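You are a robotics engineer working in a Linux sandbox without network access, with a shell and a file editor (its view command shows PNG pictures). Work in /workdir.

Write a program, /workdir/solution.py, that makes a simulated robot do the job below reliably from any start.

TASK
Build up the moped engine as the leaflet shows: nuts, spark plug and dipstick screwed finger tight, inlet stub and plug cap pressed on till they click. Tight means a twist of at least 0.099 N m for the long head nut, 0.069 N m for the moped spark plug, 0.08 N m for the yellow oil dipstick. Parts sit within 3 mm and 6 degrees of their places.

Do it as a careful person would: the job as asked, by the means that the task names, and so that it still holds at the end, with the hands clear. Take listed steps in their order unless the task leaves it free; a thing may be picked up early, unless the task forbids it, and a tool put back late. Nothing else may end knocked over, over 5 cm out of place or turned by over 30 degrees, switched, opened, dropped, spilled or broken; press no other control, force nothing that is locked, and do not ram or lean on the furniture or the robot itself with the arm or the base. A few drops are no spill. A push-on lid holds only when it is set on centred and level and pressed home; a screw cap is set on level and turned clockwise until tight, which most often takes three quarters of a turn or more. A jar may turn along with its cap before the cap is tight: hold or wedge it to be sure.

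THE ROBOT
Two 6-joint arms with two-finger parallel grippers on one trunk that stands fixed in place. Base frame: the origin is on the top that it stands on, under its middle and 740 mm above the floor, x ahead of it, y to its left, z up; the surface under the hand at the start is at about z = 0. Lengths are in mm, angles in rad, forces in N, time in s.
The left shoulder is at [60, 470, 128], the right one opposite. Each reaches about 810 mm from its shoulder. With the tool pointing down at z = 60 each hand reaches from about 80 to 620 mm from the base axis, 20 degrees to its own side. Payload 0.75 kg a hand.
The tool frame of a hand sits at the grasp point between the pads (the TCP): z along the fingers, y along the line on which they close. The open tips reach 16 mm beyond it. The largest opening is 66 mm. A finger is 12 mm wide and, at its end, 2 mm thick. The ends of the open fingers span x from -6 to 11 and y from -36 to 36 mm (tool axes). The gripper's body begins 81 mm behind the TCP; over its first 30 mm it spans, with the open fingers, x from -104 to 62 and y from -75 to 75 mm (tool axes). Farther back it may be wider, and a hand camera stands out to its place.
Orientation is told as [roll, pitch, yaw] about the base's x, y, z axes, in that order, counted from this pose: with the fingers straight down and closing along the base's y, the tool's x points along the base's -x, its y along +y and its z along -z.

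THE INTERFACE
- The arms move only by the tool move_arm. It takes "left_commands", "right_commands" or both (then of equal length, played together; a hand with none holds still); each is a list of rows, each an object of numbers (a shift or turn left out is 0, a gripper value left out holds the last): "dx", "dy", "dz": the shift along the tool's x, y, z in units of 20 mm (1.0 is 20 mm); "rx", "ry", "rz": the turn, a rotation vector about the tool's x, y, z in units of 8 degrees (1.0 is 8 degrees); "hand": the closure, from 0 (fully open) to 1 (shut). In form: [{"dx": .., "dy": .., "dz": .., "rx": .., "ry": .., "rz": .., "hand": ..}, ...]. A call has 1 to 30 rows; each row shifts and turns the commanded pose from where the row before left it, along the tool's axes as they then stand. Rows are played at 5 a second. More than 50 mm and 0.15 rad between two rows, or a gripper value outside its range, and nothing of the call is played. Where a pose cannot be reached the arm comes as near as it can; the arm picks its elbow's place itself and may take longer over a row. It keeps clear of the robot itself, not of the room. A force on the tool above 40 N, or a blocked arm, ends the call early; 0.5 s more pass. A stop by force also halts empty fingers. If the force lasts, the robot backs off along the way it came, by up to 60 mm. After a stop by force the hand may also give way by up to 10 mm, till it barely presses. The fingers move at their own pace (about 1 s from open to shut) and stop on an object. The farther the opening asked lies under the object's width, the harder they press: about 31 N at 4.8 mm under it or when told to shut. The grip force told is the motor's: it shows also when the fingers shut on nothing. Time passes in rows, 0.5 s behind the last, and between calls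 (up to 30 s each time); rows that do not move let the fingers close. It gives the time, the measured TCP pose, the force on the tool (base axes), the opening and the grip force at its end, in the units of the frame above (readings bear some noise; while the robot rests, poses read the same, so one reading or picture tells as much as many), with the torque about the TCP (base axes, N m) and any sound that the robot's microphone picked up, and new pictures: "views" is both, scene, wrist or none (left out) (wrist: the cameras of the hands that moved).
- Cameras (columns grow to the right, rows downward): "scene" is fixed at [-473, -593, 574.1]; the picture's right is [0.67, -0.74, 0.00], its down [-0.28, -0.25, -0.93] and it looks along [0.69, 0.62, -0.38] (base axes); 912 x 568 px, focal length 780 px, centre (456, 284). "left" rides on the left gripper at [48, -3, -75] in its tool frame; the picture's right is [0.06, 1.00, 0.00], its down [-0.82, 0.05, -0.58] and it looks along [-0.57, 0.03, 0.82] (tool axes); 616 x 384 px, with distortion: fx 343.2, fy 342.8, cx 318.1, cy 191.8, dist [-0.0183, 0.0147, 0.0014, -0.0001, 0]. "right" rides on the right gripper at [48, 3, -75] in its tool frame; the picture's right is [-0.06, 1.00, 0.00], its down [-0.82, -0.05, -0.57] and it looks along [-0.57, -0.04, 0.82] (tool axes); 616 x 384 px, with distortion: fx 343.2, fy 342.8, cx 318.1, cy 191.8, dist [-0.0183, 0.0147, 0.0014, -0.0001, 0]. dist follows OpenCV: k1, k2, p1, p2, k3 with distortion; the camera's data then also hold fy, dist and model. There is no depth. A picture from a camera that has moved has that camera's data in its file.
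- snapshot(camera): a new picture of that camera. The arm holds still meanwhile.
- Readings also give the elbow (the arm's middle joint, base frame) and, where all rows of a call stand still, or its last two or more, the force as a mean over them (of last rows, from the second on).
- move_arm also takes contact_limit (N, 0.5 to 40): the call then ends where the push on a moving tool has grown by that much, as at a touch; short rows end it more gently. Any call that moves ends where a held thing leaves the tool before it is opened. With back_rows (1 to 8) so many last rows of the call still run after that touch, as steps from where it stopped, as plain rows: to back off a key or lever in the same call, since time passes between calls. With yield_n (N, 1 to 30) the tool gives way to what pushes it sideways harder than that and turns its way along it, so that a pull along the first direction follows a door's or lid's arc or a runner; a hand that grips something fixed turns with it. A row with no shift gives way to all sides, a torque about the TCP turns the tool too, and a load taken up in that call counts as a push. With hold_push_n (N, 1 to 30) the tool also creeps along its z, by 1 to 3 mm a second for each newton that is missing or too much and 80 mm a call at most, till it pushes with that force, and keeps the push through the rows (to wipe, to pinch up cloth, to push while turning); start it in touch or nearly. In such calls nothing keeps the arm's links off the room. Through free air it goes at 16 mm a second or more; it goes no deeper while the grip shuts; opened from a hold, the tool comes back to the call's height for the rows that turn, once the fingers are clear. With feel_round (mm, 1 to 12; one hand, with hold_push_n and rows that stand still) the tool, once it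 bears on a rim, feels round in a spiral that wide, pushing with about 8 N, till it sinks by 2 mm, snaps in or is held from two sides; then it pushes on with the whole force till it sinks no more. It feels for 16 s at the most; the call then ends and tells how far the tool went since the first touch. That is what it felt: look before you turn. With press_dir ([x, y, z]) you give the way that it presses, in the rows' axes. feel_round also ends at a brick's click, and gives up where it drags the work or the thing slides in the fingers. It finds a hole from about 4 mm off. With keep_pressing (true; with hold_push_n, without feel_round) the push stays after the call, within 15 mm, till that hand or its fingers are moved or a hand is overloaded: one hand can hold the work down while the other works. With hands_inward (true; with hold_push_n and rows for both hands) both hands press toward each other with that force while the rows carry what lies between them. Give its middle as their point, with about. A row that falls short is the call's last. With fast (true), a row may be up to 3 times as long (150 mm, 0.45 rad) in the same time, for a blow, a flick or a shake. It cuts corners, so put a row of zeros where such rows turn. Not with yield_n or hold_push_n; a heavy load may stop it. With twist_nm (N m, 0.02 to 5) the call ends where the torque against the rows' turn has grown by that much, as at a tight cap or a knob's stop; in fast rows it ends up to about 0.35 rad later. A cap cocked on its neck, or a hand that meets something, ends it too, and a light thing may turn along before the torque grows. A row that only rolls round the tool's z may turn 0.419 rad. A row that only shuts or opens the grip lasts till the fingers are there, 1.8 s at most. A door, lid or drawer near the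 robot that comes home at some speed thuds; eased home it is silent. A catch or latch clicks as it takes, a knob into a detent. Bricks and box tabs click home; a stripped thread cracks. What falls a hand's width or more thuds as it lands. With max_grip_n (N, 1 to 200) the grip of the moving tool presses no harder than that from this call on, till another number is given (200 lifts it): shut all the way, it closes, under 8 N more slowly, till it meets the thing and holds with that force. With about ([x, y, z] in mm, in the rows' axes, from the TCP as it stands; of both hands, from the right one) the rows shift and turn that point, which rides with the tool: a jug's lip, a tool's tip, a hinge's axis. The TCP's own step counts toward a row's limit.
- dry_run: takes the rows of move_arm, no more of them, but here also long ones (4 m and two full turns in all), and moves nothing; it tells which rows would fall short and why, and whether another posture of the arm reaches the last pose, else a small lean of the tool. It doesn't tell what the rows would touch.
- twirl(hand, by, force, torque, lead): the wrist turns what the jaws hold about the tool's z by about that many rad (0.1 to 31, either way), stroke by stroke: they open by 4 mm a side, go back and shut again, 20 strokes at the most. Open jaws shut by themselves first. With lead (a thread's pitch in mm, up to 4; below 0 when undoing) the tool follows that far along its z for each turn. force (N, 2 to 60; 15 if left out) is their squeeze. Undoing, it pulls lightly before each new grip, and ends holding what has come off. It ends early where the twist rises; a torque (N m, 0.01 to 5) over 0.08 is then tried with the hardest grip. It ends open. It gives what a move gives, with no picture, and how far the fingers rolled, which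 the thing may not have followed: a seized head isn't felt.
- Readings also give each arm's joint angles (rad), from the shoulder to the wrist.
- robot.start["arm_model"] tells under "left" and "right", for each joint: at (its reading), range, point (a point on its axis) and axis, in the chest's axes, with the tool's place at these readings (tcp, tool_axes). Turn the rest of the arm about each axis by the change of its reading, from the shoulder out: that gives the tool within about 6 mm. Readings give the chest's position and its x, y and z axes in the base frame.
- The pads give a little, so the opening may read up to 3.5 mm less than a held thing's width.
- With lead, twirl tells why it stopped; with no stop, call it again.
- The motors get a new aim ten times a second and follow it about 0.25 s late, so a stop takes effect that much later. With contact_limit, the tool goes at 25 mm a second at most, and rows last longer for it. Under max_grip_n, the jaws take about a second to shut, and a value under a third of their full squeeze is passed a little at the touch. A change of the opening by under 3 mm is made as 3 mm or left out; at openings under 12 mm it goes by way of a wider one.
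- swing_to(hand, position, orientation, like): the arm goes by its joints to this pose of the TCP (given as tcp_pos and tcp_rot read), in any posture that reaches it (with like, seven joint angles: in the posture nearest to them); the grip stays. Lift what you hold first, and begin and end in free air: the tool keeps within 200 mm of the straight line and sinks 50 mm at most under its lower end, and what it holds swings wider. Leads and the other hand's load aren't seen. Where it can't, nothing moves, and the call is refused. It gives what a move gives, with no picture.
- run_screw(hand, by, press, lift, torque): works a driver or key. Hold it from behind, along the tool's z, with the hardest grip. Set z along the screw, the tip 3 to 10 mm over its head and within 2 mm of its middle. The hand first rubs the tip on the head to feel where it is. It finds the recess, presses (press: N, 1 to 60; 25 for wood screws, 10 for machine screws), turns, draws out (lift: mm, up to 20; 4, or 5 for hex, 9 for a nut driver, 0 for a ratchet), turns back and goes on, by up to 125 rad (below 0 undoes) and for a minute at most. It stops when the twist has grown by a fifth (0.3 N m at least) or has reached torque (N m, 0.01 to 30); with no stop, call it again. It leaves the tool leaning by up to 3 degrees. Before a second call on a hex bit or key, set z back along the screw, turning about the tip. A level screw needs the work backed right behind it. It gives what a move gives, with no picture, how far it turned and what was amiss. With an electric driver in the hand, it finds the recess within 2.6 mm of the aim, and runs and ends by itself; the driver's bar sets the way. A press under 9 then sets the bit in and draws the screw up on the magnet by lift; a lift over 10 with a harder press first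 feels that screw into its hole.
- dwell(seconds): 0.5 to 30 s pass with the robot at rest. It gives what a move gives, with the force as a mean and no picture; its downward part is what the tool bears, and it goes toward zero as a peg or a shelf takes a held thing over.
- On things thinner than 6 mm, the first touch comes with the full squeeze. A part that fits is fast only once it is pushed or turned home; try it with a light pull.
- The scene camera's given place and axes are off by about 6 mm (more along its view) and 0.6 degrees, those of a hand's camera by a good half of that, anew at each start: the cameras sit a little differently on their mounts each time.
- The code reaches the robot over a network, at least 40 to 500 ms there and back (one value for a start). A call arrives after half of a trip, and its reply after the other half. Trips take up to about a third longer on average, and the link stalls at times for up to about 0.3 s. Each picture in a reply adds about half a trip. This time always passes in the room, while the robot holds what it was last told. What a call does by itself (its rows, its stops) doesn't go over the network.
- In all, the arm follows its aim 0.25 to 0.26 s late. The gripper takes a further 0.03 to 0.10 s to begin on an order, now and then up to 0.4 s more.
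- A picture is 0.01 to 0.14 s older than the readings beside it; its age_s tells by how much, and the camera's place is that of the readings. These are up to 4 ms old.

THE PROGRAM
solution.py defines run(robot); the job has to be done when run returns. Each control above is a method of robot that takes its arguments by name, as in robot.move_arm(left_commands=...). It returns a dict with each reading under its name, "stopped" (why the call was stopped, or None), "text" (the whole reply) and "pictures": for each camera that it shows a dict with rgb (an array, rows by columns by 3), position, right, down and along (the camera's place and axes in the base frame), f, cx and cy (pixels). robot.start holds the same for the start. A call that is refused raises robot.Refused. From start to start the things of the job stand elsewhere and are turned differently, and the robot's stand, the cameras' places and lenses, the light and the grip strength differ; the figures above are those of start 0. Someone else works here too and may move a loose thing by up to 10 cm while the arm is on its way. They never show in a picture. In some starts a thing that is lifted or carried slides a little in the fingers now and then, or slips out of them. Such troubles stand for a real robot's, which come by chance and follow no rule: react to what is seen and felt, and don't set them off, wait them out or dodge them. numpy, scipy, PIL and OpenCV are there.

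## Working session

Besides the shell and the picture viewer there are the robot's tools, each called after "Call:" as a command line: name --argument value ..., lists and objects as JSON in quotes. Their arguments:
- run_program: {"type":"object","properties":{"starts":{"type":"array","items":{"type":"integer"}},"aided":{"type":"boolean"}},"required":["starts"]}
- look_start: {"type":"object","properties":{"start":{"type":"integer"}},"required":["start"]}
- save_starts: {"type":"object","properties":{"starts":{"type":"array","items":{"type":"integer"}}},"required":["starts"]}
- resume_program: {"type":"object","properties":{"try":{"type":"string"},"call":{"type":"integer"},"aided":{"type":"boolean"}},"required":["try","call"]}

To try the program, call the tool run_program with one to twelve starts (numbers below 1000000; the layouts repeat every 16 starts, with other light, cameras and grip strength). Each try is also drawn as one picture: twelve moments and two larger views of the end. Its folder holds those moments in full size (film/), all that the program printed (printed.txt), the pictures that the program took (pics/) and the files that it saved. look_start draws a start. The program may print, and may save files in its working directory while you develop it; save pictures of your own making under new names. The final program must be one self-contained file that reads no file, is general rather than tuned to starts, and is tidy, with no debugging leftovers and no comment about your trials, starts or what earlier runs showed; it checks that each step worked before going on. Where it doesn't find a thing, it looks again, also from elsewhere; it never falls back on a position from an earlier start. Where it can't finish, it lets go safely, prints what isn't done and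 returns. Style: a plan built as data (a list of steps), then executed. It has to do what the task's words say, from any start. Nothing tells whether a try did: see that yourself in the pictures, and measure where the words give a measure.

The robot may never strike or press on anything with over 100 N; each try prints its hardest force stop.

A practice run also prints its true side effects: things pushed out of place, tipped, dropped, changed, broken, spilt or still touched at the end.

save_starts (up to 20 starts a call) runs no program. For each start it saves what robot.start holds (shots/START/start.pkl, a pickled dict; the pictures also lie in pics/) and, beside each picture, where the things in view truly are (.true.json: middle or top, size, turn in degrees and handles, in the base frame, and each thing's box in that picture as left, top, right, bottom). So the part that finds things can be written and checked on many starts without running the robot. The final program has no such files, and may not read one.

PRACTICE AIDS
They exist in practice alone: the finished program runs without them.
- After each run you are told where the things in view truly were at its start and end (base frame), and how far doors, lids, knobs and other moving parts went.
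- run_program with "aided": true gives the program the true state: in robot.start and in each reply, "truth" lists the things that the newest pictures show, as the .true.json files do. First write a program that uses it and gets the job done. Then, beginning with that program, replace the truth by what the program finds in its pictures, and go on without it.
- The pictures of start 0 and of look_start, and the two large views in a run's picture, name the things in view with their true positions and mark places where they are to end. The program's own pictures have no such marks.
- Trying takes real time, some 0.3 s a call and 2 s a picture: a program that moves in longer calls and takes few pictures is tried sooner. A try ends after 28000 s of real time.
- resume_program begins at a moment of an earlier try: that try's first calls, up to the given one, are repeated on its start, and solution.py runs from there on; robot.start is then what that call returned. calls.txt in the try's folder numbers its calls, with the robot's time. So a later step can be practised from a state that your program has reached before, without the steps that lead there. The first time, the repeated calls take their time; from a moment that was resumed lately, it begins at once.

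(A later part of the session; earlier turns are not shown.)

```bash
cd /workdir && cat src/85_mount.py src/90_run.py
```

```text
# ---------------------------------------------------------------- mounting

WRIST_FRICTION = 0.04
HARD_DOWN = 0.25


def guide_of(bench, step):
    return next(thing for thing in bench.things if thing.kind is step.guide and thing.mounted)


def line_up(bench, arm, step):
    """Looks at the step's guide with the part in hand, and gives the part's seat."""
    bench.retire(arm.other)
    found = best_seat(arm, step, bench.engine, arm.held, min(arm.width + 10, WIDEST), bench.space(arm))
    if found is None:
        park(bench, arm)
        raise Trouble(f"the {step.kind.name} cannot be brought to its seat")
    seat, guide = found[1], guide_of(bench, step)
    mouth = apply(inv(guide.T) @ seat, Z * step.entry)
    shape = guide.kind.shape.around(mouth, 30 if step.kind.small else 75)
    hover = seat @ shift(z=step.entry) @ inv(arm.held)
    asides = [(-12, 0), (15, 40), (15, -40)] if step.kind.small else [(0, 0), (0, 85), (0, -85), (40, 0)]
    poses = [shift(z=height) @ hover @ turn(Z, roll * DEG) @ shift(x, y)
             for height in (16, 30, 45) for roll in (0, 35, -35, 70, -70) for x, y in asides]
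    views = bench.look_from(arm, poses, shape, guide.T, guide, 3 if step.kind.small else 2,
                            mouth + circle(9, 2, n=12) if step.kind.small else None)
    T = fit(shape, guide.T, views, (1.5, 1.5, 1, 0.004, 0.004, 0.015), 6.0, bench.screens(arm, guide, arm.load), pivot=mouth)[0]
    return T @ inv(guide.T) @ seat


def height_over(seat, arm):
    return apply(inv(seat), arm.load.T[:3, 3])[2]


def sunk(step, part):
    """How far the whole underside of the part lies below the mouth of its guide."""
    corners = step.kind.shape.corners
    return step.entry - apply(inv(part.seat) @ part.T, corners[corners[:, 2] < 0.5])[:, 2].max()


def enter(bench, arm, step, seat):
    """Brings the part onto its guide; where it bears on the rim, it is led round in circles until it sinks."""
    def tool(height, aside=0.0):
        return seat @ pose(Z * (step.entry + height) + aside) @ inv(arm.held)

    def check(closely=False):
        check_hold(bench, arm, closely)
        if step.kind.small and askew(arm, 5, 10 * DEG):
            raise Trouble(f"the {step.kind.name} sits askew in the fingers")

    part = arm.load
    come_down(bench, arm, tool(HOVER))
    check(closely=step.kind.small)
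    part.seat, part.fitter, part.fast, arm.heard, held = seat, arm, False, "", arm.held
    arm.go(tool(4))
    arm.settle(tool(4))
    for radius in (0, 1.5, 3):
        angles = np.radians(range(0, 420, 60)) if radius else []
        arm.go(*(tool(-8, radius * heading(a)) for a in angles), tool(-8), pace=1 if radius else 0.6, free=False, look=True)
        check()
        part.guided = sunk(step, part) > 3.3
        if part.guided:
            return
        if not step.kind.small and differs(arm, held, 4, 4 * DEG):
            break
    raise Trouble(f"the {step.kind.name} does not go in")


def take_again(bench, step, part):
    """Takes hold of a part that is on its guide but not home, and gives the arm."""
    space, final = Space(screens_of(bench.others(part))), final_grips(bench, step)
    part.seat = frame(part.seat[:3, 3], part.seat[:3, 2], part.T[:3, 0])
    rise = apply(inv(part.seat), part.T[:3, 3])[2]
    options = [(comfort(arm, part.T @ grip.T) + min(room, 4) / 2 + (arm is part.fitter), arm, grip, opening)
               for arm in final for grip in final[arm]
               for room, opening in [widest_room(space, part.seat @ shift(z=step.drop + 2) @ grip.T, grip.width)]]
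    _, arm, grip, opening = max(options, key=lambda option: option[0])
    bench.retire(arm.other)
    arm.set_fingers(opening)
    bench.travel(arm, part.T @ grip.T @ shift(z=-max(STANDOFF, step.entry - rise)))
    arm.hold(part, grip, close_on(arm, part, part.T, grip))
    return arm


def lower(arm, step):
    arm.go(arm.load.seat @ shift(z=step.drop - 2.5) @ inv(arm.held), pace=0.6, free=False)


def leave(arm, step):
    """Lets go of the part on its guide, and draws the hand up and away."""
    arm.go(arm.tool, free=False)
    let_go(arm, back=max(STANDOFF, step.entry - step.drop), margin=4)


def clicked(arm):
    return "snap" in arm.heard or "click" in arm.heard


def press(arm, step, part):
    """Presses the part home, ever harder, and tells whether it clicked."""
    arm.set_fingers(0)
    for push in (8, 14, 20, 25, 30, 34, 38, 42):
        arm.go(part.seat @ inv(arm.held), push=-Z * push)
        if clicked(arm) or arm.wrench[2] > 31 or height_over(part.seat, arm) < -7:
            break
    arm.go(arm.tool, free=False)
    return clicked(arm)


def screw(arm, step, part):
    """Turns the part down stroke by stroke, and tells whether it got tight."""
    waist, corners, notch, seat = arm.grip.waist, step.kind.shape.corners, 2 * np.pi / step.kind.turns, part.seat
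    widest = 2 * norm(corners[corners[:, 2] > waist.z, :2], axis=1).max()
    height = np.clip(height_over(seat, arm), 0, step.drop + 1)

    def grip_anew(back, off=0.0):
        arm.go(arm.tool, free=False)
        arm.release()
        arm.set_fingers(widest + (20 if back else 9))
        if back:
            arm.roll(-back)
        arm.go(frame(apply(seat, Z * (max(height, 0) + waist.z + TIP)), -seat[:3, 2], arm.tool[:3, 0]) @ shift(-off))
        arm.set_fingers(0)
        if not waist.width - 5 < arm.width < widest + 4:
            raise Trouble(f"the {step.kind.name} is not between the fingers")

    def tighten():
        """Turns on in small steps, through the rising twist, until the part is hard down or the fingers slip."""
        twists = []
        for _ in range(2):
            grip_anew(notch * (arm.q[5] > 2.3), PAD)
            for _ in range(11):
                arm.roll(0.04, off=PAD)
                twists.append(arm.wrench[5] - WRIST_FRICTION)
                if twists[-1] > HARD_DOWN:
                    return True
            if np.mean(sorted(twists)[-4:]) < 0.8 * step.twist:
                return False
        return np.mean(sorted(twists)[-6:]) > 1.3 * step.twist

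    while height > -2.5 * step.pitch:
        angle = 2.85 - arm.q[5]
        advance = step.pitch * angle / (2 * np.pi)
        arm.go(arm.tool, push=-3 * Z)
        start = arm.q[5]
        stopped = arm.roll(angle, advance, twist_nm=0.8 * step.twist)["stopped"]
        height -= max(advance * (arm.q[5] - start) / angle, 0.3)
        if (stopped or arm.wrench[5] - WRIST_FRICTION > step.twist) and tighten():
            return True
        grip_anew((arm.q[5] + 2.85) // notch * notch)
    return False


FIXINGS = {"press": press, "screw": screw}


def sits(bench, step, part):
    """Looks at a part that was lowered to its seat, notes where it is, and tells whether it sits there."""
    kind, seat, arm = step.kind, part.seat, part.fitter
    part.T = seated = seat if step.fixing == "lay" else frame(seat[:3, 3], seat[:3, 2], part.T[:3, 0])
    part.lost = False
    views, screens = bench.inspect(arm, part), screens_of(bench.others(part))

    def look_for(starts, spread):
        return best_fit(kind, [fit(kind.shape, T, views, spread, 6.0, screens) for T in starts], views, screens)

    turns = np.arange(0, 2 * np.pi / kind.turns - 0.01, 0.35) if step.fixing == "screw" else [0]
    T, merit = look_for((seated @ shift(z=z) @ turn(Z, spin) for z in (0, 3.5, 7) for spin in turns), (1.5, 1.5, 2, 0.04, 0.04, 0.2))
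    off = apply(inv(seat), T[:3, 3]) / (1.7 if step.fixing == "press" and part.fast else 1)
    if merit > 0.8 * CREDIBLE and norm(off[:2]) < 3 and off[2] < 2.8 and angle_between(T[:3, 2], seat[:3, 2]) < 5 * DEG:
        part.T = frame(T[:3, 3], seat[:3, 2], T[:3, 0])
        return True
    tilts = (0.22, 0.45) if kind.flat else (0.27,) * kind.small
    leans = [np.eye(4)] + [turn(heading(k * np.pi / 4), tilt) for k in range(8) for tilt in tilts]
    starts = [T] + [seated @ shift(z=z) @ lean for z in np.arange(4, step.entry + 5, 4) for lean in leans]
    T, merit = look_for(starts, (2, 2, 3, 0.15, 0.15, 0.3))
    part.T, part.lost = (T, False) if merit > CREDIBLE else (seated, True)
    return False


def on_guide(step, part):
    off = apply(inv(part.seat), part.T[:3, 3])
    return norm(off[:2]) < 4 and sunk(step, part) > 0 and angle_between(part.T[:3, 2], Z) < (30 if step.kind.flat else 10) * DEG


def check_mounted(bench, step, part):
    """Raises Trouble unless the part is on its seat and fast; notes where it is instead."""
    if not sits(bench, step, part):
        if part.lost:
            bench.locate(part.fitter, part)
        part.guided, part.fast = on_guide(step, part), False
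        if not part.guided:
            part.seat = None
        raise Trouble(f"the {step.kind.name} does not sit on its seat")
    part.guided = True
    if step.fixing in FIXINGS and not part.fast:
        raise Trouble(f"the {step.kind.name} is not fast")
    part.mounted = True


def mount(bench, step, part):
    """One go at getting the part onto its seat and fast."""
    if part.guided:
        arm = take_again(bench, step, part)
    else:
        arm = bring(bench, step, part)
        enter(bench, arm, step, line_up(bench, arm, step))
        if step.fixing in FIXINGS and askew(arm, 2.5, 3.5 * DEG):
            lower(arm, step)
            leave(arm, step)
            arm = take_again(bench, step, part)
    lower(arm, step)
    if step.fixing in FIXINGS:
        part.fast |= FIXINGS[step.fixing](arm, step, part)
    leave(arm, step)


# ------------------------------------------------------------------ the job

ATTEMPTS = 7


def back_off(bench, step, part):
    """After a trouble: gets the hands into free air. A part that is not on its guide is put down, if it is small or askew."""
    seat = bench.engine.T @ step.seat
    if part.lost and part.seat is None and norm((part.middle - seat[:3, 3])[:2]) < 60:
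        part.seat, part.fitter = seat, bench.nearest_arm(seat[:3, 3])
    for arm in sorted(bench.arms.values(), key=lambda arm: bool(arm.load)):
        if arm.load and part.guided:
            leave(arm, step)
        elif arm.load:
            if part.seat is not None:
                arm.go(shift(z=max(step.entry + HOVER - height_over(part.seat, arm), 0)) @ arm.tool, free=False)
                part.seat = None
            bench.retire(arm.other)
            arm.look()
            check_hold(bench, arm, closely=True)
            if part.kind.small or askew(arm, 3.5, 3.5 * DEG):
                park(bench, arm)
        else:
            if arm.opening == 0:
                arm.set_fingers(arm.width + 10)
            if bench.space(arm).clearance(arm.tool, carried(arm)) < 8:
                arm.go(arm.tool @ shift(z=-STANDOFF), free=False)


def succeeds(action, *arguments):
    try:
        action(*arguments)
    except Trouble as trouble:
        print(f"Trouble: {trouble}.")
        return False
    return True


def make_room(bench, step):
    """Sets aside those parts for a step that the earlier steps would box in."""
    final, built = final_grips(bench, step), [(s.kind.shape, bench.engine.T @ s.seat) for s in PLAN[:PLAN.index(step)]]
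    for part in [thing for thing in bench.things if thing.kind is step.kind]:
        for _ in range(3):
            now, later = pick_for(bench, part, final), pick_for(bench, part, final, built)
            if not now or later and later[0] > now[0] - 1.4:
                break
            if not succeeds(lambda: park(bench, fetch(bench, part, final))):
                succeeds(back_off, bench, step, part)


def carry_out(bench, step):
    """Works at a step until it is done, or has failed too often."""
    part = choose_part(bench, step)
    for _ in range(ATTEMPTS):
        unseen = part.lost and part.seat is not None
        if not unseen and not succeeds(mount, bench, step, part):
            succeeds(back_off, bench, step, part)
        in_hand = any(arm.load for arm in bench.arms.values())
        if part.seat is not None and not in_hand and succeeds(check_mounted, bench, step, part):
            return
    raise Trouble(f"the {step.kind.name} could not be mounted")


def stand_down(bench, arm):
    """Puts down what the hand still holds, and takes the hand away."""
    if arm.load:
        park(bench, arm)
    bench.retire(arm)


def run(robot):
    bench, left = Bench(robot), list(PLAN)
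    if succeeds(bench.survey) or succeeds(bench.survey, 25):
        for step in {step.kind: step for step in reversed(PLAN[1:]) if step.kind.small}.values():
            make_room(bench, step)
        while left and succeeds(carry_out, bench, left[0]):
            left.pop(0)
    for arm in bench.arms.values():
        succeeds(stand_down, bench, arm)
    print("Not done: " + ", ".join(step.kind.name for step in left) + "." if left else "The engine is built up.")
```

```bash
cd /workdir && cat src/55_find.py src/60_room.py
```

```text
# ----------------------------------------------------------- finding things

# Colours as the logs of red over green and of blue over green.
TINTS = [("table", -0.15, -0.06), ("grey", 0, 0), ("grey", 0.07, -0.1), ("wood", 0.18, -0.28), ("wood", 0.28, -0.48),
         ("copper", 0.36, -0.37), ("red", 0.6, 0), ("red", 1.1, 0), ("green", -0.22, -0.42), ("yellow", 0.22, -0.75),
         ("yellow", 0.2, -1.3), ("blue", -0.2, 0.25)]
CELL = 2.0
CREDIBLE = 0.3
WORK_AREA = (-20, 580), (-640, 620)


class Thing:
    """A thing at pose T.

    A part has a seat from when an arm, its fitter, lowers it there. It is guided once it has got onto its guide,
    fast once it is pressed home or tight, and mounted once it is also seen to sit on its seat. misses holds the
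    arm and the tool's pose of each try to pick it up that failed.
    """

    def __init__(self, kind, T):
        self.kind, self.T, self.misses = kind, T, []
        self.picked = self.seat = self.fitter = None
        self.guided = self.fast = self.mounted = self.lost = False

    @property
    def middle(self):
        return apply(self.T, self.kind.shape.middle)


def screens_of(things):
    return [(thing.kind.shape, thing.T) for thing in things]


def balance_colours(arm, views):
    """Finds the gains that free an arm's camera of its colour cast, from the bare table before the robot."""
    table = np.mgrid[40:200:4, -330:330:4, 0:1].reshape(3, -1).T
    colours = np.concatenate([sample(v.rgb, v.project(table[v.shows(table)])).reshape(-1, 3) for v in views if v.arm is arm])
    tints = np.log((colours[:, ::2] + 1.0) / (colours[:, 1:2] + 1.0))
    red, blue = np.exp(np.array([-0.165, -0.065]) - np.median(tints, axis=0))
    arm.gains = np.float32([red, 1, blue])


@lru_cache(maxsize=48)
def tint_map(view):
    """For each pixel the index of the nearest of TINTS."""
    r, g, b = cv2.split(np.log(cv2.GaussianBlur(view.rgb.astype(np.float32), (0, 0), 0.8) * view.arm.gains + 8))
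    return np.argmin([(r - g - u) ** 2 + (b - g - v) ** 2 for _, u, v in TINTS], axis=0).astype(np.uint8)


def colour_mask(view, colour):
    return np.float32([name == colour for name, _, _ in TINTS])[tint_map(view)]


def paint(view, corners, picture, value):
    """Fills the outline of a convex solid, as the view shows it, into the picture."""
    if view.depth(corners).max() > 20:
        outline = cv2.convexHull(view.project(corners).clip(-2e4, 2e4).round().astype(np.int32))
        cv2.fillConvexPoly(picture, outline, float(value))


class Votes:
    """Level maps of the share of the views that see a colour, leaving out what known things hide."""

    def __init__(self, colour, views, things, area):
        self.views, self.pictures, self.maps = views, [], {}
        self.x, self.y = np.meshgrid(*(np.arange(*span, CELL, dtype=np.float32) for span in area))
        self.solids = [(999 if thing.kind.colour == colour else corners[:, 2].max(), corners)
                       for thing in things for corners in (apply(thing.T, solid) for solid in thing.kind.shape.solids)]
        self.solids.sort(key=lambda solid: solid[0])
        for view in views:
            tops = np.full(view.free.shape, -99, np.int16)
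            for top, corners in self.solids:
                paint(view, corners, tops, top)
            tops[view.free == 0] = 999
            self.pictures.append((colour_mask(view, colour).astype(np.uint8), cv2.dilate(tops, np.ones((5, 5)))))

    def ground(self, z):
        """A map of where the top of a known thing lies at about this height."""
        ground = np.zeros(self.x.shape, np.uint8)
        for _, corners in self.solids:
            if abs(corners[:, 2].max() - z) < 12:
                cells = (corners[:, :2] - (self.x[0, 0], self.y[0, 0])) / CELL
                cv2.fillConvexPoly(ground, cv2.convexHull(cells.astype(np.int32)), 1)
        return cv2.dilate(ground, np.ones((7, 7)))

    def at(self, z):
        z = round(z / 4) * 4
        if z not in self.maps:
            total = np.zeros(self.x.shape + (2,), np.float32)
            for view, (coloured, tops) in zip(self.views, self.pictures):
                free = np.uint8(tops < z + 10) * 255
                picture = cv2.merge([coloured * free, free])
                H = view.K @ view.T[:3, :3].T @ np.c_[X * CELL, Y * CELL, (self.x[0, 0], self.y[0, 0], z) - view.eye]
                seen = cv2.warpPerspective(picture, H, self.x.shape[::-1], flags=cv2.WARP_INVERSE_MAP | cv2.INTER_LINEAR)
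                dx, dy, dz = self.x - np.float32(view.eye[0]), self.y - np.float32(view.eye[1]), float(z - view.eye[2])
                ahead = dx * float(view.T[0, 2]) + dy * float(view.T[1, 2]) + dz * float(view.T[2, 2]) > 20
                total += seen * (ahead * (330 ** 2 / (dx * dx + dy * dy + dz * dz + 200 ** 2)) ** 2 / 255)[..., None]
            self.maps[z] = total[..., 0] / (total[..., 1] + 0.1)
        return self.maps[z]


def attitudes(kind, fallen):
    """The ways that a kind of thing may lie, each with the middle of its coloured part at the origin."""
    patch = np.concatenate(kind.patches)
    middle = (patch.min(0) + patch.max(0)) / 2
    step = min(20 * DEG, 6 / norm(patch - middle, axis=1).max())
    propped = product((15, 32, 50, 70), (0, 30, 60) if kind.turns else (0,)) if fallen and kind.flat else ()
    for tilt, spin in [*kind.rests, *propped]:
        period = 2 * np.pi if tilt % 180 else 2 * np.pi / kind.turns if kind.turns else step / 2
        yaws = np.linspace(-period / 2, period / 2, int(period / step) + 1, endpoint=False)
        for yaw in yaws[np.abs(yaws) <= kind.swing]:
            yield turn(Z, yaw) @ turn(X, tilt * DEG) @ turn(Z, spin * DEG) @ pose(-middle)


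def stencil(kind, A):
    """A filter that answers to the outline, from above, of a thing in this attitude."""
    outlines = [apply(A, solid)[:, :2] / CELL for solid in kind.patches]
    half = int(np.abs(np.concatenate(outlines)).max()) + 5
    inside = np.zeros((2 * half + 1,) * 2, np.uint8)
    for outline in outlines:
        cv2.fillConvexPoly(inside, cv2.convexHull(((outline + half) * 16).astype(np.int32)), 1, shift=4)
    disc = cv2.getStructuringElement(cv2.MORPH_ELLIPSE, (9, 9))
    inner, outer = inside - cv2.erode(inside, disc), cv2.dilate(inside, disc) - inside
    return np.float32(inner / inner.sum() - outer / outer.sum())


def best_views(point, views, screens, count=6):
    """The views that show the place best."""
    probes = point + 6 * np.array([X, -X, Y, -Y, Z])
    worth = [view.shows(probes, screens).mean() / norm(view.eye - point) for view in views]
    return [views[i] for i in np.argsort(worth)[::-1][:count] if worth[i] > 1 / 1500]


def slide(shape, T, views, span, screens=()):
    """The level shift of T, by up to span, at which the shape's edges fall on the most contrast."""
    steps = np.linspace(-span, span, 2 * int(span / 1.6) + 1)
    shifts = np.stack(np.meshgrid(steps, steps, 0.0), -1).reshape(-1, 3)
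    score, total = np.zeros(len(shifts)), 1.0
    for view in views:
        edges = Edges(shape, T, view, screens)
        some = slice(None, None, len(edges.uv) // 70 + 1)
        contrast = view.contrast(view.project(edges.points[some] + shifts[:, None]), edges.across[some])
        score += contrast / (contrast + 2.5) @ edges.pixels[some] * some.step
        total += edges.pixels.sum()
    return score.max() / total, pose(shifts[score.argmax()]) @ T


def colour_share(kind, T, views, screens):
    """How much more of the kind's colour the views show on the thing than round about it."""
    sums = np.zeros((2, 2))
    for view in views:
        edges = Edges(kind.shape, T, view, screens)
        own, mask = np.zeros(view.free.shape, np.float32), colour_mask(view, kind.colour)
        for solid in kind.patches:
            paint(view, apply(T, solid), own, 1)
        for side in (2.5, -2.5):
            uv = edges.uv + side * edges.across
            inside, coloured = sample(own, uv), sample(mask, uv)
            sums += [[inside @ coloured, inside.sum()], [(1 - inside) @ coloured, (1 - inside).sum()]]
    return np.dot((1, -0.5), sums[:, 0] / (sums[:, 1] + 1))


def best_fit(kind, fits, views, screens):
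    """The pose and the merit of the best of these fits; a coloured thing has to show its colour."""
    def rated(T, quality, pixels):
        merit = quality * (1 if kind.colour == "grey" else 0.25 + 0.75 * colour_share(kind, T, views, screens))
        return (merit - 0.15) * np.sqrt(pixels), T, merit

    return max((rated(*result) for result in fits), key=lambda rating: rating[0])[1:]


class Sighting:
    """A thing fitted to views from T on. merit tells how well it fits, and weight how much it explains.

    Bare metal mirrors what is round it, so sharp edges make up for some lack of its colour.
    """

    def __init__(self, kind, T, views, screens, reach=3.0):
        lean = 0.25 if kind.small or kind.flat else 0.02
        spread = (5, 5, 20 * lean + 1, lean, lean, 0.2)
        self.T, quality, pixels = fit(kind.shape, T, views, spread, reach, screens)
        self.merit = quality * (0.25 + 0.75 * colour_share(kind, self.T, views, screens))
        self.weight = (self.merit - 0.2) * pixels
        self.credible = self.merit > CREDIBLE or kind.colour == "grey" and self.merit > 0.7 * CREDIBLE and quality > 0.4
        self.middle = apply(self.T, kind.shape.middle)


def weightiest(kind, poses, views, screens, reach=3.0):
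    """The best of the fits that start from these poses, and from the turns that look nearly like it."""
    best = max((Sighting(kind, T, views, screens, reach) for T in poses), key=lambda s: s.weight)
    turned = [best.T @ turn(Z, 2 * np.pi * k / kind.nearly) for k in range(1, kind.nearly // max(kind.turns, 1))]
    return max([best] + [Sighting(kind, T, views, screens, reach) for T in turned], key=lambda s: s.weight)


def find(kind, views, things, area=WORK_AREA, places=5, ledges=()):
    """Sightings of a kind of thing besides the known things, the best first.

    ledges are further heights that it may have fallen onto, wherever something is there to bear it.
    """
    votes, screens, guesses, found = Votes(kind.colour, views, things, area), screens_of(things), [], []
    for A in attitudes(kind, bool(ledges)):
        lowest, kernel = apply(A, kind.shape.corners)[:, 2].min(), stencil(kind, A)
        for floor in {*kind.floors, *ledges}:
            ground = 1 if floor in kind.floors else votes.ground(floor)
            if not np.any(ground):
                continue
            answer = cv2.filter2D(votes.at(floor - lowest), -1, kernel) * ground
            peaks = np.flatnonzero((answer == cv2.dilate(answer, np.ones((9, 9)))) & (answer > 0.12))
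            guesses += [(answer.flat[i], shift(votes.x.flat[i], votes.y.flat[i], floor - lowest), A)
                        for i in peaks[np.argsort(-answer.flat[peaks])[:2 * places]]]
    guesses.sort(key=lambda guess: -guess[0])
    guesses = [guess for guess in guesses if guess[0] > 0.4 * guesses[0][0]]
    size = kind.shape.radius
    while guesses and len(found) < places:
        best, place = guesses[0][0], guesses[0][1][:3, 3]
        here = [norm(P[:2, 3] - place[:2]) < min(size, 30) for _, P, _ in guesses]
        poses = [P @ A for (answer, P, A), near in zip(guesses, here) if near and answer > 0.65 * best][:80]
        guesses = [guess for guess, near in zip(guesses, here) if not near]
        seen_by = best_views(place + Z * (0 if kind.small else kind.height / 2), views, screens)
        unlike = []
        for _, T in sorted((slide(kind.shape, T, seen_by[:3], min(4 + size / 8, 13), screens) for T in poses), key=lambda s: -s[0]):
            if all(norm(gap(T, U) / np.repeat((7, 0.5), 3)) > 1 for U in unlike):
                unlike.append(T)
        found.append(weightiest(kind, unlike[:5], seen_by, screens))
    found.sort(key=lambda s: -s.merit)
    return [s for i, s in enumerate(found) if all(norm(s.middle - other.middle) > 0.8 * size for other in found[:i])]


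def find_leaflet(engine, views):
    screens, T = screens_of([engine]), engine.T @ shift(141, -51)
    views = [view for view in views if view.shows(apply(T, LEAFLET.shape.points), screens).mean() > 0.15]
    return fit(LEAFLET.shape, slide(LEAFLET.shape, T, views, 36, screens)[1], views, (5, 5, 2, 0.01, 0.01, 0.03), 4, screens)[0]


def levelling(things):
    """The change of frame that puts these things, which stand on the table, at z = 0."""
    feet = np.array([thing.T[:3, 3] for thing in things])
    terms = np.r_[np.c_[np.ones(len(feet)), feet[:, :2]], [[0, 200, 0], [0, 0, 50]]]
    height, along_x, along_y = np.linalg.lstsq(terms, np.r_[feet[:, 2], 0, 0], rcond=None)[0]
    return inv(pose(Z * height, exp((along_y, -along_x, 0))))


# ---------------------------------------------------------- room to move in

# The fingers' rail with its housing, the camera, a bracket across from it, and the wrist.
HAND_SHAPE = [np.r_[block(17, 75, -101, -75), block(34, 32, -135, -92, x=-4)], block(20, 12, -95, -73, x=41.5),
              np.r_[oblong(9, 23, -92, x=-93), oblong(36, 23, -104, x=-68), oblong(26, 23, -141, x=-58)], block(32, 32, -200, -135)]
AMPLE = 25.0


@lru_cache(maxsize=48)
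def hand_clouds(opening):
    """Points all over the pieces of the hand, blades first, and the extra room that each piece is given."""
    solids = fingers(opening)
    return [(skin(solid, 2.5), 0) for solid in solids[::2]] + [(skin(solid, 5), 1.5) for solid in solids[1::2] + HAND_SHAPE]


@lru_cache(maxsize=48)
def hand_shape(opening):
    return Shape([], bulk=fingers(opening) + HAND_SHAPE)


LINK = Shape([], bulk=[rod(40, -30, 330, n=8)])


def arm_shapes(arm):
    """The arm's links and hand as they stand, each with its pose."""
    _, _, (_, shoulder, elbow, _, wrist, _) = chain(arm.hand, arm.q)
    links = [(LINK, frame(a, b - a, np.cross(Z, wrist - shoulder))) for a, b in ((shoulder, elbow), (elbow, wrist))]
    return links + [(hand_shape(round(arm.width)), arm.tool)]


class Space:
    """The table, and shapes (each with its pose) that a hand has to keep clear of."""

    def __init__(self, shapes, table=True):
        solids = [apply(T, solid) for shape, T in shapes for solid in shape.solids]
        self.faces = [faces @ inv(T) for shape, T in shapes for faces in shape.faces]
        self.low, self.high = np.array([s.min(0) for s in solids]), np.array([s.max(0) for s in solids])
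        self.floor = 0 if table else -np.inf

    def clearance(self, T, clouds):
        """How near the clouds come to anything with the tool at T; below zero they cut into it."""
        room = AMPLE
        for cloud, extra in clouds:
            points = T[:3, :3] @ cloud.T + T[:3, 3:]
            low, high = points.min(1), points.max(1)
            room = min(room, low[2] - self.floor - extra)
            apart = np.maximum(self.low - high, low - self.high).max(1)
            for k in np.flatnonzero(apart < max(room + extra, 0)):
                outside = (self.faces[k][:, :3] @ points + self.faces[k][:, 3:]).max(0)
                room = min(room, max(outside.min(), apart[k]) - extra)
        return room

    def leeway(self, arm, T, clouds):
        """The clearance of the clouds and of the arm's forearm."""
        q = inverse(arm.hand, inv(arm.base) @ T)
        if q is None:
            return -np.inf
        _, _, elbow, _, wrist, _ = apply(inv(T) @ arm.base, chain(arm.hand, q)[2])
        return self.clearance(T, clouds + [(np.linspace(elbow, wrist, 31), 26)])

    def free_round(self, x, y):
        """How far the table is free round this spot."""
        apart = np.maximum(np.maximum(self.low[:, :2] - (x, y), (x, y) - self.high[:, :2]), 0)
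        return norm(apart[self.low[:, 2] < 100], axis=1).min()


def carried(arm, opening=None):
    """The clouds of the arm's hand and of what it holds."""
    if arm.load:
        return hand_clouds(round(arm.width)) + [(apply(arm.held, arm.load.kind.shape.cloud), 0)]
    return hand_clouds(round(arm.opening if opening is None else opening))


def route(arm, goal, space, clouds):
    """Stops that take the tool to the goal, clear of everything."""
    start = arm.tool
    ends = [(T, space.leeway(arm, T, clouds)) for T in (start, goal)]
    slack = 0.05 + np.maximum(np.maximum(JOINT_LOW - arm.q, arm.q - JOINT_HIGH).max(), 0)

    def clear(A, B, margin):
        if arm.length(A, B) == np.inf:
            return False
        count = int(arm.length(A, B) / 12) + 2
        for T in arm.between(A, B, np.arange(1, count + 1) / count):
            needed = min(margin, *(room - 1.5 + 0.12 * norm(T[:3, 3] - end[:3, 3]) for end, room in ends))
            if arm.joints(T, slack) is None or space.leeway(arm, T, clouds) < needed:
                return False
        return True

    def raised(T, z):
        """T lifted toward that height, and drawn in and leant outward where the arm needs it."""
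        outward = unit((T[:3, 3] - SHOULDER[arm.hand]) * (1, 1, 0))
        for give in (0, 0.1, 0.2, 0.35, 0.5):
            U = nudge(T, np.r_[Z * max(z - T[2, 3], 0) - outward * give * 60, np.cross(outward, Z) * give])
            if arm.joints(U) is not None:
                return U
        return T

    def ways():
        backed = [[T @ shift(z=-50)] if arm.joints(T @ shift(z=-50)) is not None else [] for T in (start, goal)]
        apart = pose(unit((start - arm.other.tool)[:3, 3] * (1, 1, 0)) * 70) @ start
        plain = [[], backed[0], backed[1], backed[0] + backed[1], [apart]]
        for z in (max(start[2, 3], goal[2, 3]), 130, 200, 270, 330):
            up, down = raised(start, z), raised(goal, z)
            plain += [[up], [down], [up, down], backed[0] + [down], [up] + backed[1], [up, arm.home, down]]
        yield from sorted(plain, key=lambda way: sum(arm.length(A, B) + 50 for A, B in zip([start] + way, way + [goal])))
        random = np.random.default_rng(0)
        for _ in range(100):
            out, via, into = (nudge(T, random.normal((0, 0, size, 0, 0, 0), (size,) * 3 + (size / 320,) * 3))
                              for T, size in ((start, 45), (arm.between(start, goal, [random.random()])[0], 85), (goal, 45)))
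            up, down = raised(start, via[2, 3]), raised(goal, via[2, 3])
            for way in ([via], [out], [into], [up, via], [out, into], [up, via, down], [out, arm.home, into]):
                if all(arm.joints(T) is not None for T in way):
                    yield way

    for margin in (14, 8):
        options = ([T for before, T in zip([start] + way, way) if min(norm(gap(before, T)), norm(gap(T, goal))) > 1e-6] + [goal]
                   for way in ways())
        for stops in islice((stops for stops in options if all(clear(A, B, margin) for A, B in zip([start] + stops, stops))), 25):
            if arm.can_pass(stops):
                return stops
    raise Trouble(f"the {arm.hand} hand finds no clear way")
```

```bash
cd /workdir && cat src/30_arm.py; cat exp/drop.py; cat st.py; cp -r src src_bak_ctx13
```

```text
# -------------------------------------------------------------------- arms

WIDEST = 66.0
TIP = 16.0
PAD = 3.3
TICK = 1.5e-3
WANDER, WANDER_LENGTH = np.repeat([1.0, 3.5e-3], 3), 20.0


class Trouble(Exception):
    """Something did not work out; the step at hand may be tried again."""


def read_pose(reply, hand):
    R = Rotation.from_euler("xyz", reply[hand + "_tcp_rot"]).as_matrix()
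    return pose(reply[hand + "_tcp_pos"], R) @ DOWN


def camera_pose(picture):
    return frame(picture["position"], picture["along"], np.asarray(picture["right"]))


def joints_near(hand, T, q):
    """Joint angles for T that lie next to q."""
    q = q.copy()
    for _ in range(5):
        J, error = jacobian(hand, q), gap(forward(hand, q), T)
        J[3:] *= 200
        error[3:] *= 200
        q += np.linalg.solve(J.T @ J + 4 * np.eye(6), J.T @ error)
    return q


class Lag:
    """A Kalman filter for how far the joints stay behind their aims.

    Its state is each joint's sag and friction, and a wander of the whole aim that changes as the aim travels.
    """

    def __init__(self, hand):
        self.hand = hand
        self.value = np.r_[0, -14, -9, 0, 0, 0, 5, 11, 9, 3.5, 3, 4, np.zeros(6)] * 1e-3
        self.doubt = np.diag(np.r_[[3e-3] * 6, [1.5e-3] * 6, WANDER] ** 2)

    @property
    def friction(self):
        return self.value[6:12]

    def terms(self, q, way):
        """The shoulder's sag grows with the arm's reach."""
        reach = UPPER_ARM[0] * np.cos(q[1]) + UPPER_ARM[2] * np.sin(q[1]) + FOREARM * np.sin(q[1] + q[2])
        return np.c_[np.diag([1, (reach - 110) / 240, 1, 1, 1, 1]), np.diag(way * np.ones(6)), -inv(jacobian(self.hand, q))]

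    def lead(self, q, way=0):
        return self.terms(q, way) @ self.value

    def travel(self, distance):
        keep = np.r_[np.ones(12), np.full(6, np.exp(-distance / WANDER_LENGTH))]
        drift = np.array([0.3, 1, 1, 0.3, 0.3, 0.3] + [0.1] * 6) * 1e-4
        self.value *= keep
        self.doubt *= np.outer(keep, keep)
        self.doubt += np.diag(np.r_[drift ** 2 * distance, WANDER ** 2 * (1 - keep[12:] ** 2)])

    def learn(self, q, ahead, moved):
        """Takes note that the joints have moved so far, to q, and that their aims lie so far ahead."""
        strain = (ahead - self.lead(q)) / self.friction
        slid = (np.abs(strain) > 1) | (np.abs(moved) > 0.7 * TICK) & (strain * np.sign(moved) > 0.2)
        slid &= np.abs(ahead - self.lead(q)) < 0.04
        H = self.terms(q, np.sign(strain))[slid]
        gain = self.doubt @ H.T @ inv(H @ self.doubt @ H.T + np.eye(len(H)) * TICK ** 2)
        self.value += gain @ (ahead[slid] - H @ self.value)
        self.value[6:12] = np.clip(self.friction, 1.5e-3, 16e-3)
        self.doubt -= gain @ H @ self.doubt


class Arm:
    """One arm. All poses given to it are true ones; it allows for its joints' offsets, sag and friction."""

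    def __init__(self, robot, hand, team):
        self.robot, self.hand, self.team = robot, hand, team
        self.offsets, self.base, self.lag = np.zeros(6), np.eye(4), Lag(hand)
        self.opening, self.view, self.gains = WIDEST, None, np.ones(3, np.float32)
        self.load = self.grip = self.grasped = self.held = None
        self.burden, self.match, self.span, self.heard = 0.0, 0.0, 0.0, ""
        self.read(robot.start)
        self.aim = read_pose(robot.start, hand)
        self.mount = self.told_mount = inv(self.aim) @ camera_pose(robot.start["pictures"][hand])
        self.home = tool_at((270, 400 * SIDE[hand], 290))

    @property
    def other(self):
        return next(arm for arm in self.team.values() if arm is not self)

    def tool_for(self, q):
        return self.base @ forward(self.hand, q + self.offsets)

    @property
    def tool(self):
        return self.tool_for(self.q)

    def joints(self, T, slack=0.0):
        """The joint readings that put the tool at T; None if it is out of reach, or the forearm would meet the stand."""
        q, (x, y, z) = inverse(self.hand, inv(self.base) @ T), apply(T, -Z * HAND)
        if q is None or y * SIDE[self.hand] < 90 and x < 106 - z / 3 - 100 * slack:
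            return None
        q = q - self.offsets
        return q if (q > JOINT_LOW - slack).all() and (q < JOINT_HIGH + slack).all() else None

    def read(self, reply):
        q = np.array(reply[self.hand + "_joint angles"])[[0, 1, 3, 4, 5, 6]]
        q[[0, 3, 5]] *= -SIDE[self.hand]
        self.q = joints_near(self.hand, read_pose(reply, self.hand), q)
        self.width = reply[self.hand + "_gripper_width"]
        self.wrench = np.r_[reply[self.hand + "_ft_force"], reply[self.hand + "_wrist_torque"]]
        if self.load:
            self.load.T = self.tool @ self.held

    def call(self, name, **arguments):
        try:
            reply = getattr(self.robot, name)(**arguments)
        except self.robot.Refused as refusal:
            raise Trouble(f"the robot refused: {refusal}") from None
        if name not in ("snapshot", "dry_run"):
            for arm in self.team.values():
                arm.read(reply)
        self.heard += f" {reply.get('heard', '')}".rstrip()
        picture = reply.get("pictures", {}).get(self.hand)
        if picture is not None:
            self.q = joints_near(self.hand, camera_pose(picture) @ inv(self.told_mount), self.q)
            self.view = View(self, picture)
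        return reply

    def preview(self, T):
        """The view that the camera would have with the tool at T, but for its picture."""
        view = copy(self.view)
        view.q, view.width = self.joints(T), round(self.opening)
        view.place()
        return view

    def look(self):
        self.call("snapshot", camera=self.hand)
        return self.view

    def commands(self, steps):
        """The robot's rows for steps, each a change of pose in the tool's axes."""
        rows = [(*step[:3, 3] / 20, *log(step[:3, :3]) / (8 * DEG), 1 - self.opening / WIDEST) for step in steps]
        return {self.hand + "_commands": [dict(zip(("dx", "dy", "dz", "rx", "ry", "rz", "hand"), map(float, row))) for row in rows]}

    def rows(self, steps, look=False, **options):
        """Plays steps, and raises Trouble if the arm or its load does not follow."""
        self.lag.travel(sum(norm(step[:3, 3]) + 100 * norm(log(step[:3, :3])) for step in steps))
        for i in range(0, len(steps), 30):
            views = "wrist" if look and i + 30 >= len(steps) else "none"
            reply = self.call("move_arm", **self.commands(steps[i:i + 30]), views=views, **options)
            why, part = reply["stopped"] or "short of its aim" * ("out of reach" in reply["text"]), self.load
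            if why:
                self.anchor()
            if part and ("left the tool" in why or self.width < 1.5):
                self.release()
                part.lost = True
                raise Trouble(f"the {part.kind.name} slipped out of the fingers")
            if part and self.width < self.span - 5:
                self.span = self.width
                raise Trouble(f"the {part.kind.name} has slid in the fingers")
            if why and not ("twist_nm" in options and "torque" in why):
                raise Trouble(f"the {self.hand} arm was {why}")
        return reply

    def play(self, aims, look=False, free=False, **options):
        """Runs through joint aims, one a row; free tells that the tool touches nothing."""
        steps, before = [], self.q
        for q in aims:
            start, way = self.aim, gap(self.aim, forward(self.hand, q))
            n = int(max(norm(way[:3]) / 48, norm(way[3:]) / 0.148)) + 1
            for t in np.arange(1, n + 1) / n:
                T = nudge(start, way * t)
                steps.append(inv(self.aim) @ T)
                self.aim = T
        reply = self.rows(steps, look, **options)
        if free:
            self.lag.learn(self.q, aims[-1] - self.q - self.give(self.q, Z * self.burden), self.q - before)
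        return reply

    def give(self, q, force):
        """How far the joints' aims must lie beyond q for the tool to exert this force."""
        return jacobian(self.hand, q)[:3].T @ force / 1000 / STIFFNESS

    def aim_for(self, q, way=0):
        return q + self.lag.lead(q, way) + self.give(q, Z * self.burden)

    def anchor(self, T=None):
        """Makes the commanded pose a known one again: T as the readings tell it, else where the arm is."""
        T = forward(self.hand, self.aim_for(self.q)) if T is None else T
        angles = Rotation.from_matrix(T[:3, :3] @ DOWN[:3, :3]).as_euler("xyz")
        try:
            self.call("swing_to", hand=self.hand, position=T[:3, 3].tolist(), orientation=angles.tolist())
        except Trouble:
            T = forward(self.hand, self.q)
        self.aim = T
        self.lag.travel(WANDER_LENGTH)

    def between(self, A, B, shares):
        """Poses on the way from A to B: the tool goes straight and turns as the joints would turn it."""
        qa, qb = (inverse(self.hand, inv(self.base) @ T) for T in (A, B))
        if qa is None or qb is None:
            raise Trouble("a pose is out of reach")
        return [pose(A[:3, 3] + (B[:3, 3] - A[:3, 3]) * t, (self.base @ forward(self.hand, qa + (qb - qa) * t))[:3, :3])
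                for t in shares]

    def length(self, A, B):
        """The length of that way in mm, with turns counted in."""
        qa, qb = (inverse(self.hand, inv(self.base) @ T) for T in (A, B))
        if qa is None or qb is None:
            return np.inf
        turned = max(norm(gap(A, B)[3:]), abs(qb[5] - qa[5]) - abs(qb[0] - qa[0]), *np.abs(qb - qa)[1:5])
        return max(norm(B[:3, 3] - A[:3, 3]), 300 * turned)

    def can_pass(self, stops):
        """Asks the robot whether it would follow the way through these stops."""
        shares = np.linspace(0, 1, 30 // len(stops) + 1)[1:]
        way = [self.joints(T, 0.5) for A, B in zip([self.tool] + stops, stops) for T in self.between(A, B, shares)]
        aims = [self.aim] + [forward(self.hand, self.aim_for(q)) for q in way if q is not None]
        return "short" not in self.call("dry_run", **self.commands(inv(A) @ B for A, B in zip(aims, aims[1:])))["text"]

    def go(self, *stops, look=False, pace=1.0, push=None, free=True):
        """Goes through the stops in straight lines, easing in and out of each.

        push is a force that the tool is to exert at the end; free tells that it touches nothing.
        """
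        aims, start, q, lag = [], self.tool, self.q, self.lag
        for stop in stops:
            length = min(self.length(start, stop), 3000)
            t = np.linspace(0, 1, int(max(length / 33, np.sqrt(length) / 2.2) / pace) + 2)[1:]
            goals = [inverse(self.hand, inv(self.base) @ T) for T in self.between(start, stop, t * t * (3 - 2 * t))]
            if any(goal is None for goal in goals):
                raise Trouble("the way is out of reach")
            goals = np.array(goals) - self.offsets
            steps = np.diff(np.r_[[q], goals], axis=0)
            moves = np.abs(steps).sum(0) > TICK
            lag.value[12:] *= np.exp(-length / WANDER_LENGTH)
            aims += [self.aim_for(goal, np.sign(step) * moves) for goal, step in zip(goals, steps)]
            start, q = stop, goals[-1]
        if push is not None:
            aims += [aims[-1] + self.give(q, push) * share for share in (0.33, 0.67, 1)]
        return self.play(aims + aims[-1:] * (4 if look else 1), look, free and push is None)

    def miss(self, T):
        """The gap to pose T of the tool's nose: the underside of its load, or else its fingertips."""
        nose = pose(self.held[:3, 3] if self.load else Z * TIP)
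        return gap(self.tool @ nose, T @ nose)

    def inch(self, T, look=False, free=True):
        """One small correction toward T. Turning a joint back costs accuracy, so others stand in where they can."""
        weights, q = np.array([1, 1, 0.25, 30, 30, 30]), self.q
        J = jacobian(self.hand, q + self.offsets)
        J[:3] += np.cross(J[3:].T, self.tool[:3, :3] @ (self.held[:3, 3] if self.load else Z * TIP)).T
        aim, error, options = joints_near(self.hand, self.aim, q), self.miss(T) * weights, []
        middle, levers = self.aim_for(q), norm(J[:3], axis=0) + 100
        for used in product((0, 1), repeat=6):
            A = J * weights[:, None] * used
            change = np.linalg.solve(A.T @ A + 100 * np.eye(6), A.T @ error)
            aims = np.where(used, middle + change + np.sign(change) * self.lag.friction, aim)
            options.append((norm(A @ change - error) ** 2 + 0.05 * norm((aims - aim) * levers), used, aims))
        return self.play([min(options)[2]] * 2, look, free)

    def settle(self, T, within=0.9, tries=3):
        """Corrects the tool's pose until its nose is that near to where it should be."""
        for _ in range(tries):
            if norm(self.miss(T) * (1, 1, 0.2, 20, 20, 20)) < within:
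                break
            self.inch(T)

    def roll(self, angle, advance=0.0, off=0.0, **options):
        """Turns the hand clockwise, as it looks, about a line so far off its axis, while it advances along that."""
        count = int(abs(angle) / 0.41) + 1
        step = shift(off, 0, advance / count) @ turn(Z, angle / count) @ shift(-off)
        self.aim = self.aim @ np.linalg.matrix_power(step, count)
        return self.rows([step] * count, **options)

    def set_fingers(self, opening, force=200, look=False):
        self.opening = float(np.clip(opening, 0, WIDEST))
        return self.rows([np.eye(4)] * 2, look, max_grip_n=force)

    def hold(self, part, grip, held):
        """Takes note that the fingers hold a part, with the pose held in the tool's frame."""
        self.load, self.grip, self.burden, self.match = part, grip, HOLDS[part.kind].weight, 0.0
        self.held, self.grasped, self.span = held, held, self.width
        part.T = self.tool @ held

    def release(self):
        self.load, self.burden = None, 0.0

DROPS={REED:2,STUB:2,DIPSTICK:2,BASE_GASKET:2,BARREL:1,HEAD_GASKET:2,HEAD:1,WASHER:2,NUT:1,PLUG:2,CAP:2}
STATE={'left':0,'fuse':None}
_rng=np.random.default_rng(int(os.getcwd().split('start')[-1])+int(os.path.basename(os.getcwd())[:3]))
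_hold,_rows=Arm.hold,Arm.rows
def hold(s,part,grip,held):
    _hold(s,part,grip,held); STATE['fuse']=None
    if STATE['left']>0 and not part.guided and _rng.random()<(0.9 if grip.waist is HOLDS[part.kind].top and s.hand=='left' else 0.6): STATE['fuse']=int(_rng.integers(4,26))
def rows(s,steps,look=False,**o):
    if s.load and STATE['fuse'] is not None and 'max_grip_n' not in o and s.load.seat is None:
        k=STATE['fuse']
        if k<len(steps):
            steps=steps[:k+3]; c=s.commands(steps); s.opening=min(max(s.width,s.grip.width)+8,66)
            for row in c[s.hand+'_commands'][k:]: row['hand']=1-s.opening/66
            part=s.load; s.call('move_arm',**c,views='none'); s.anchor(); s.release(); part.lost=True
            STATE['fuse']=None; STATE['left']-=1; REC.since=REC.n
            note('DROP',part.kind.name,part.middle.round()); _print(f'<{REC.n}',end=' '); checkpoint(BENCH[0],'dropped '+part.kind.name)
            raise Trouble('dropped')
        STATE['fuse']-=len(steps)
    return _rows(s,steps,look,**o)
Arm.hold,Arm.rows=hold,rows
FIXINGS['screw']=lambda *a: True
_sits2=sits
def sits(b,step,part): return step.fixing=='screw' and not part.lost or _sits2(b,step,part)
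_print2=print
def print(*a,**k):
    if a and a[0]=='Trouble: dropped.': return
    _print2(*a,**k)
BENCH=[]
def run(robot):
    global ATTEMPTS
    b,resumed=begin(robot,Bench); BENCH.append(b)
    try:
        if not resumed: b.survey(); checkpoint(b,'survey')
        done=sum(t.mounted for t in b.things)-1
        for step in PLAN[done:]:
            STATE['left']=DROPS[step.kind]; ATTEMPTS=3+STATE['left']; REC.since=REC.n
            if step.guide is not ENGINE and not any(t.kind is step.guide and t.mounted and not t.lost for t in b.things):
                next(t for t in b.things if t.kind is step.kind).mounted=True; continue
            _choose=choose_part(b,step)
            try: carry_out(b,step)
            except Trouble as e:
                _print(f'\nFAILED {step.kind.name} {REC.n}'); STATE['left']=0; STATE['fuse']=None
                for arm in b.arms.values(): succeeds(stand_down,b,arm)
                if step.kind in (BARREL,HEAD): break
                _choose.mounted=True
        print('END')
    except Trouble as e: print('GAVE UP',e)
    except Exception: traceback.print_exc(file=sys.stdout); return
    for arm in b.arms.values(): succeeds(stand_down,b,arm)
"""state(run, ck, n): bench from checkpoint with the arms' readings at call n"""
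from dv import *
import dv,glob,json
from PIL import Image
def cks(run): return sorted(int(os.path.basename(p)[:-4]) for p in glob.glob(f'runs/{run}/ck/*.pkl'))
def bench_at(run,n):
    k=max(c for c in cks(run) if c<=n); b=undump(f'runs/{run}/ck/{k}.pkl')
    f=open(f'runs/{run}/log.pkl','rb')
    while True:
        try: m,name,kw,r=pickle.load(f)
        except EOFError: break
        if m>n: break
        if m>k and name!='snapshot':
            for a in b.arms.values(): a.read(r)
    return b
def search(run,n):
    p=max(p for p in glob.glob(f'runs/{run}/dbg/*_search.pkl') if int(os.path.basename(p)[:4])<=n)
    things,i,views,radius,ledges,true=undump(p); b=bench_at(run,n); b.things=things; b.engine=things[1]
    return b,things[i],views,radius,ledges,true
```

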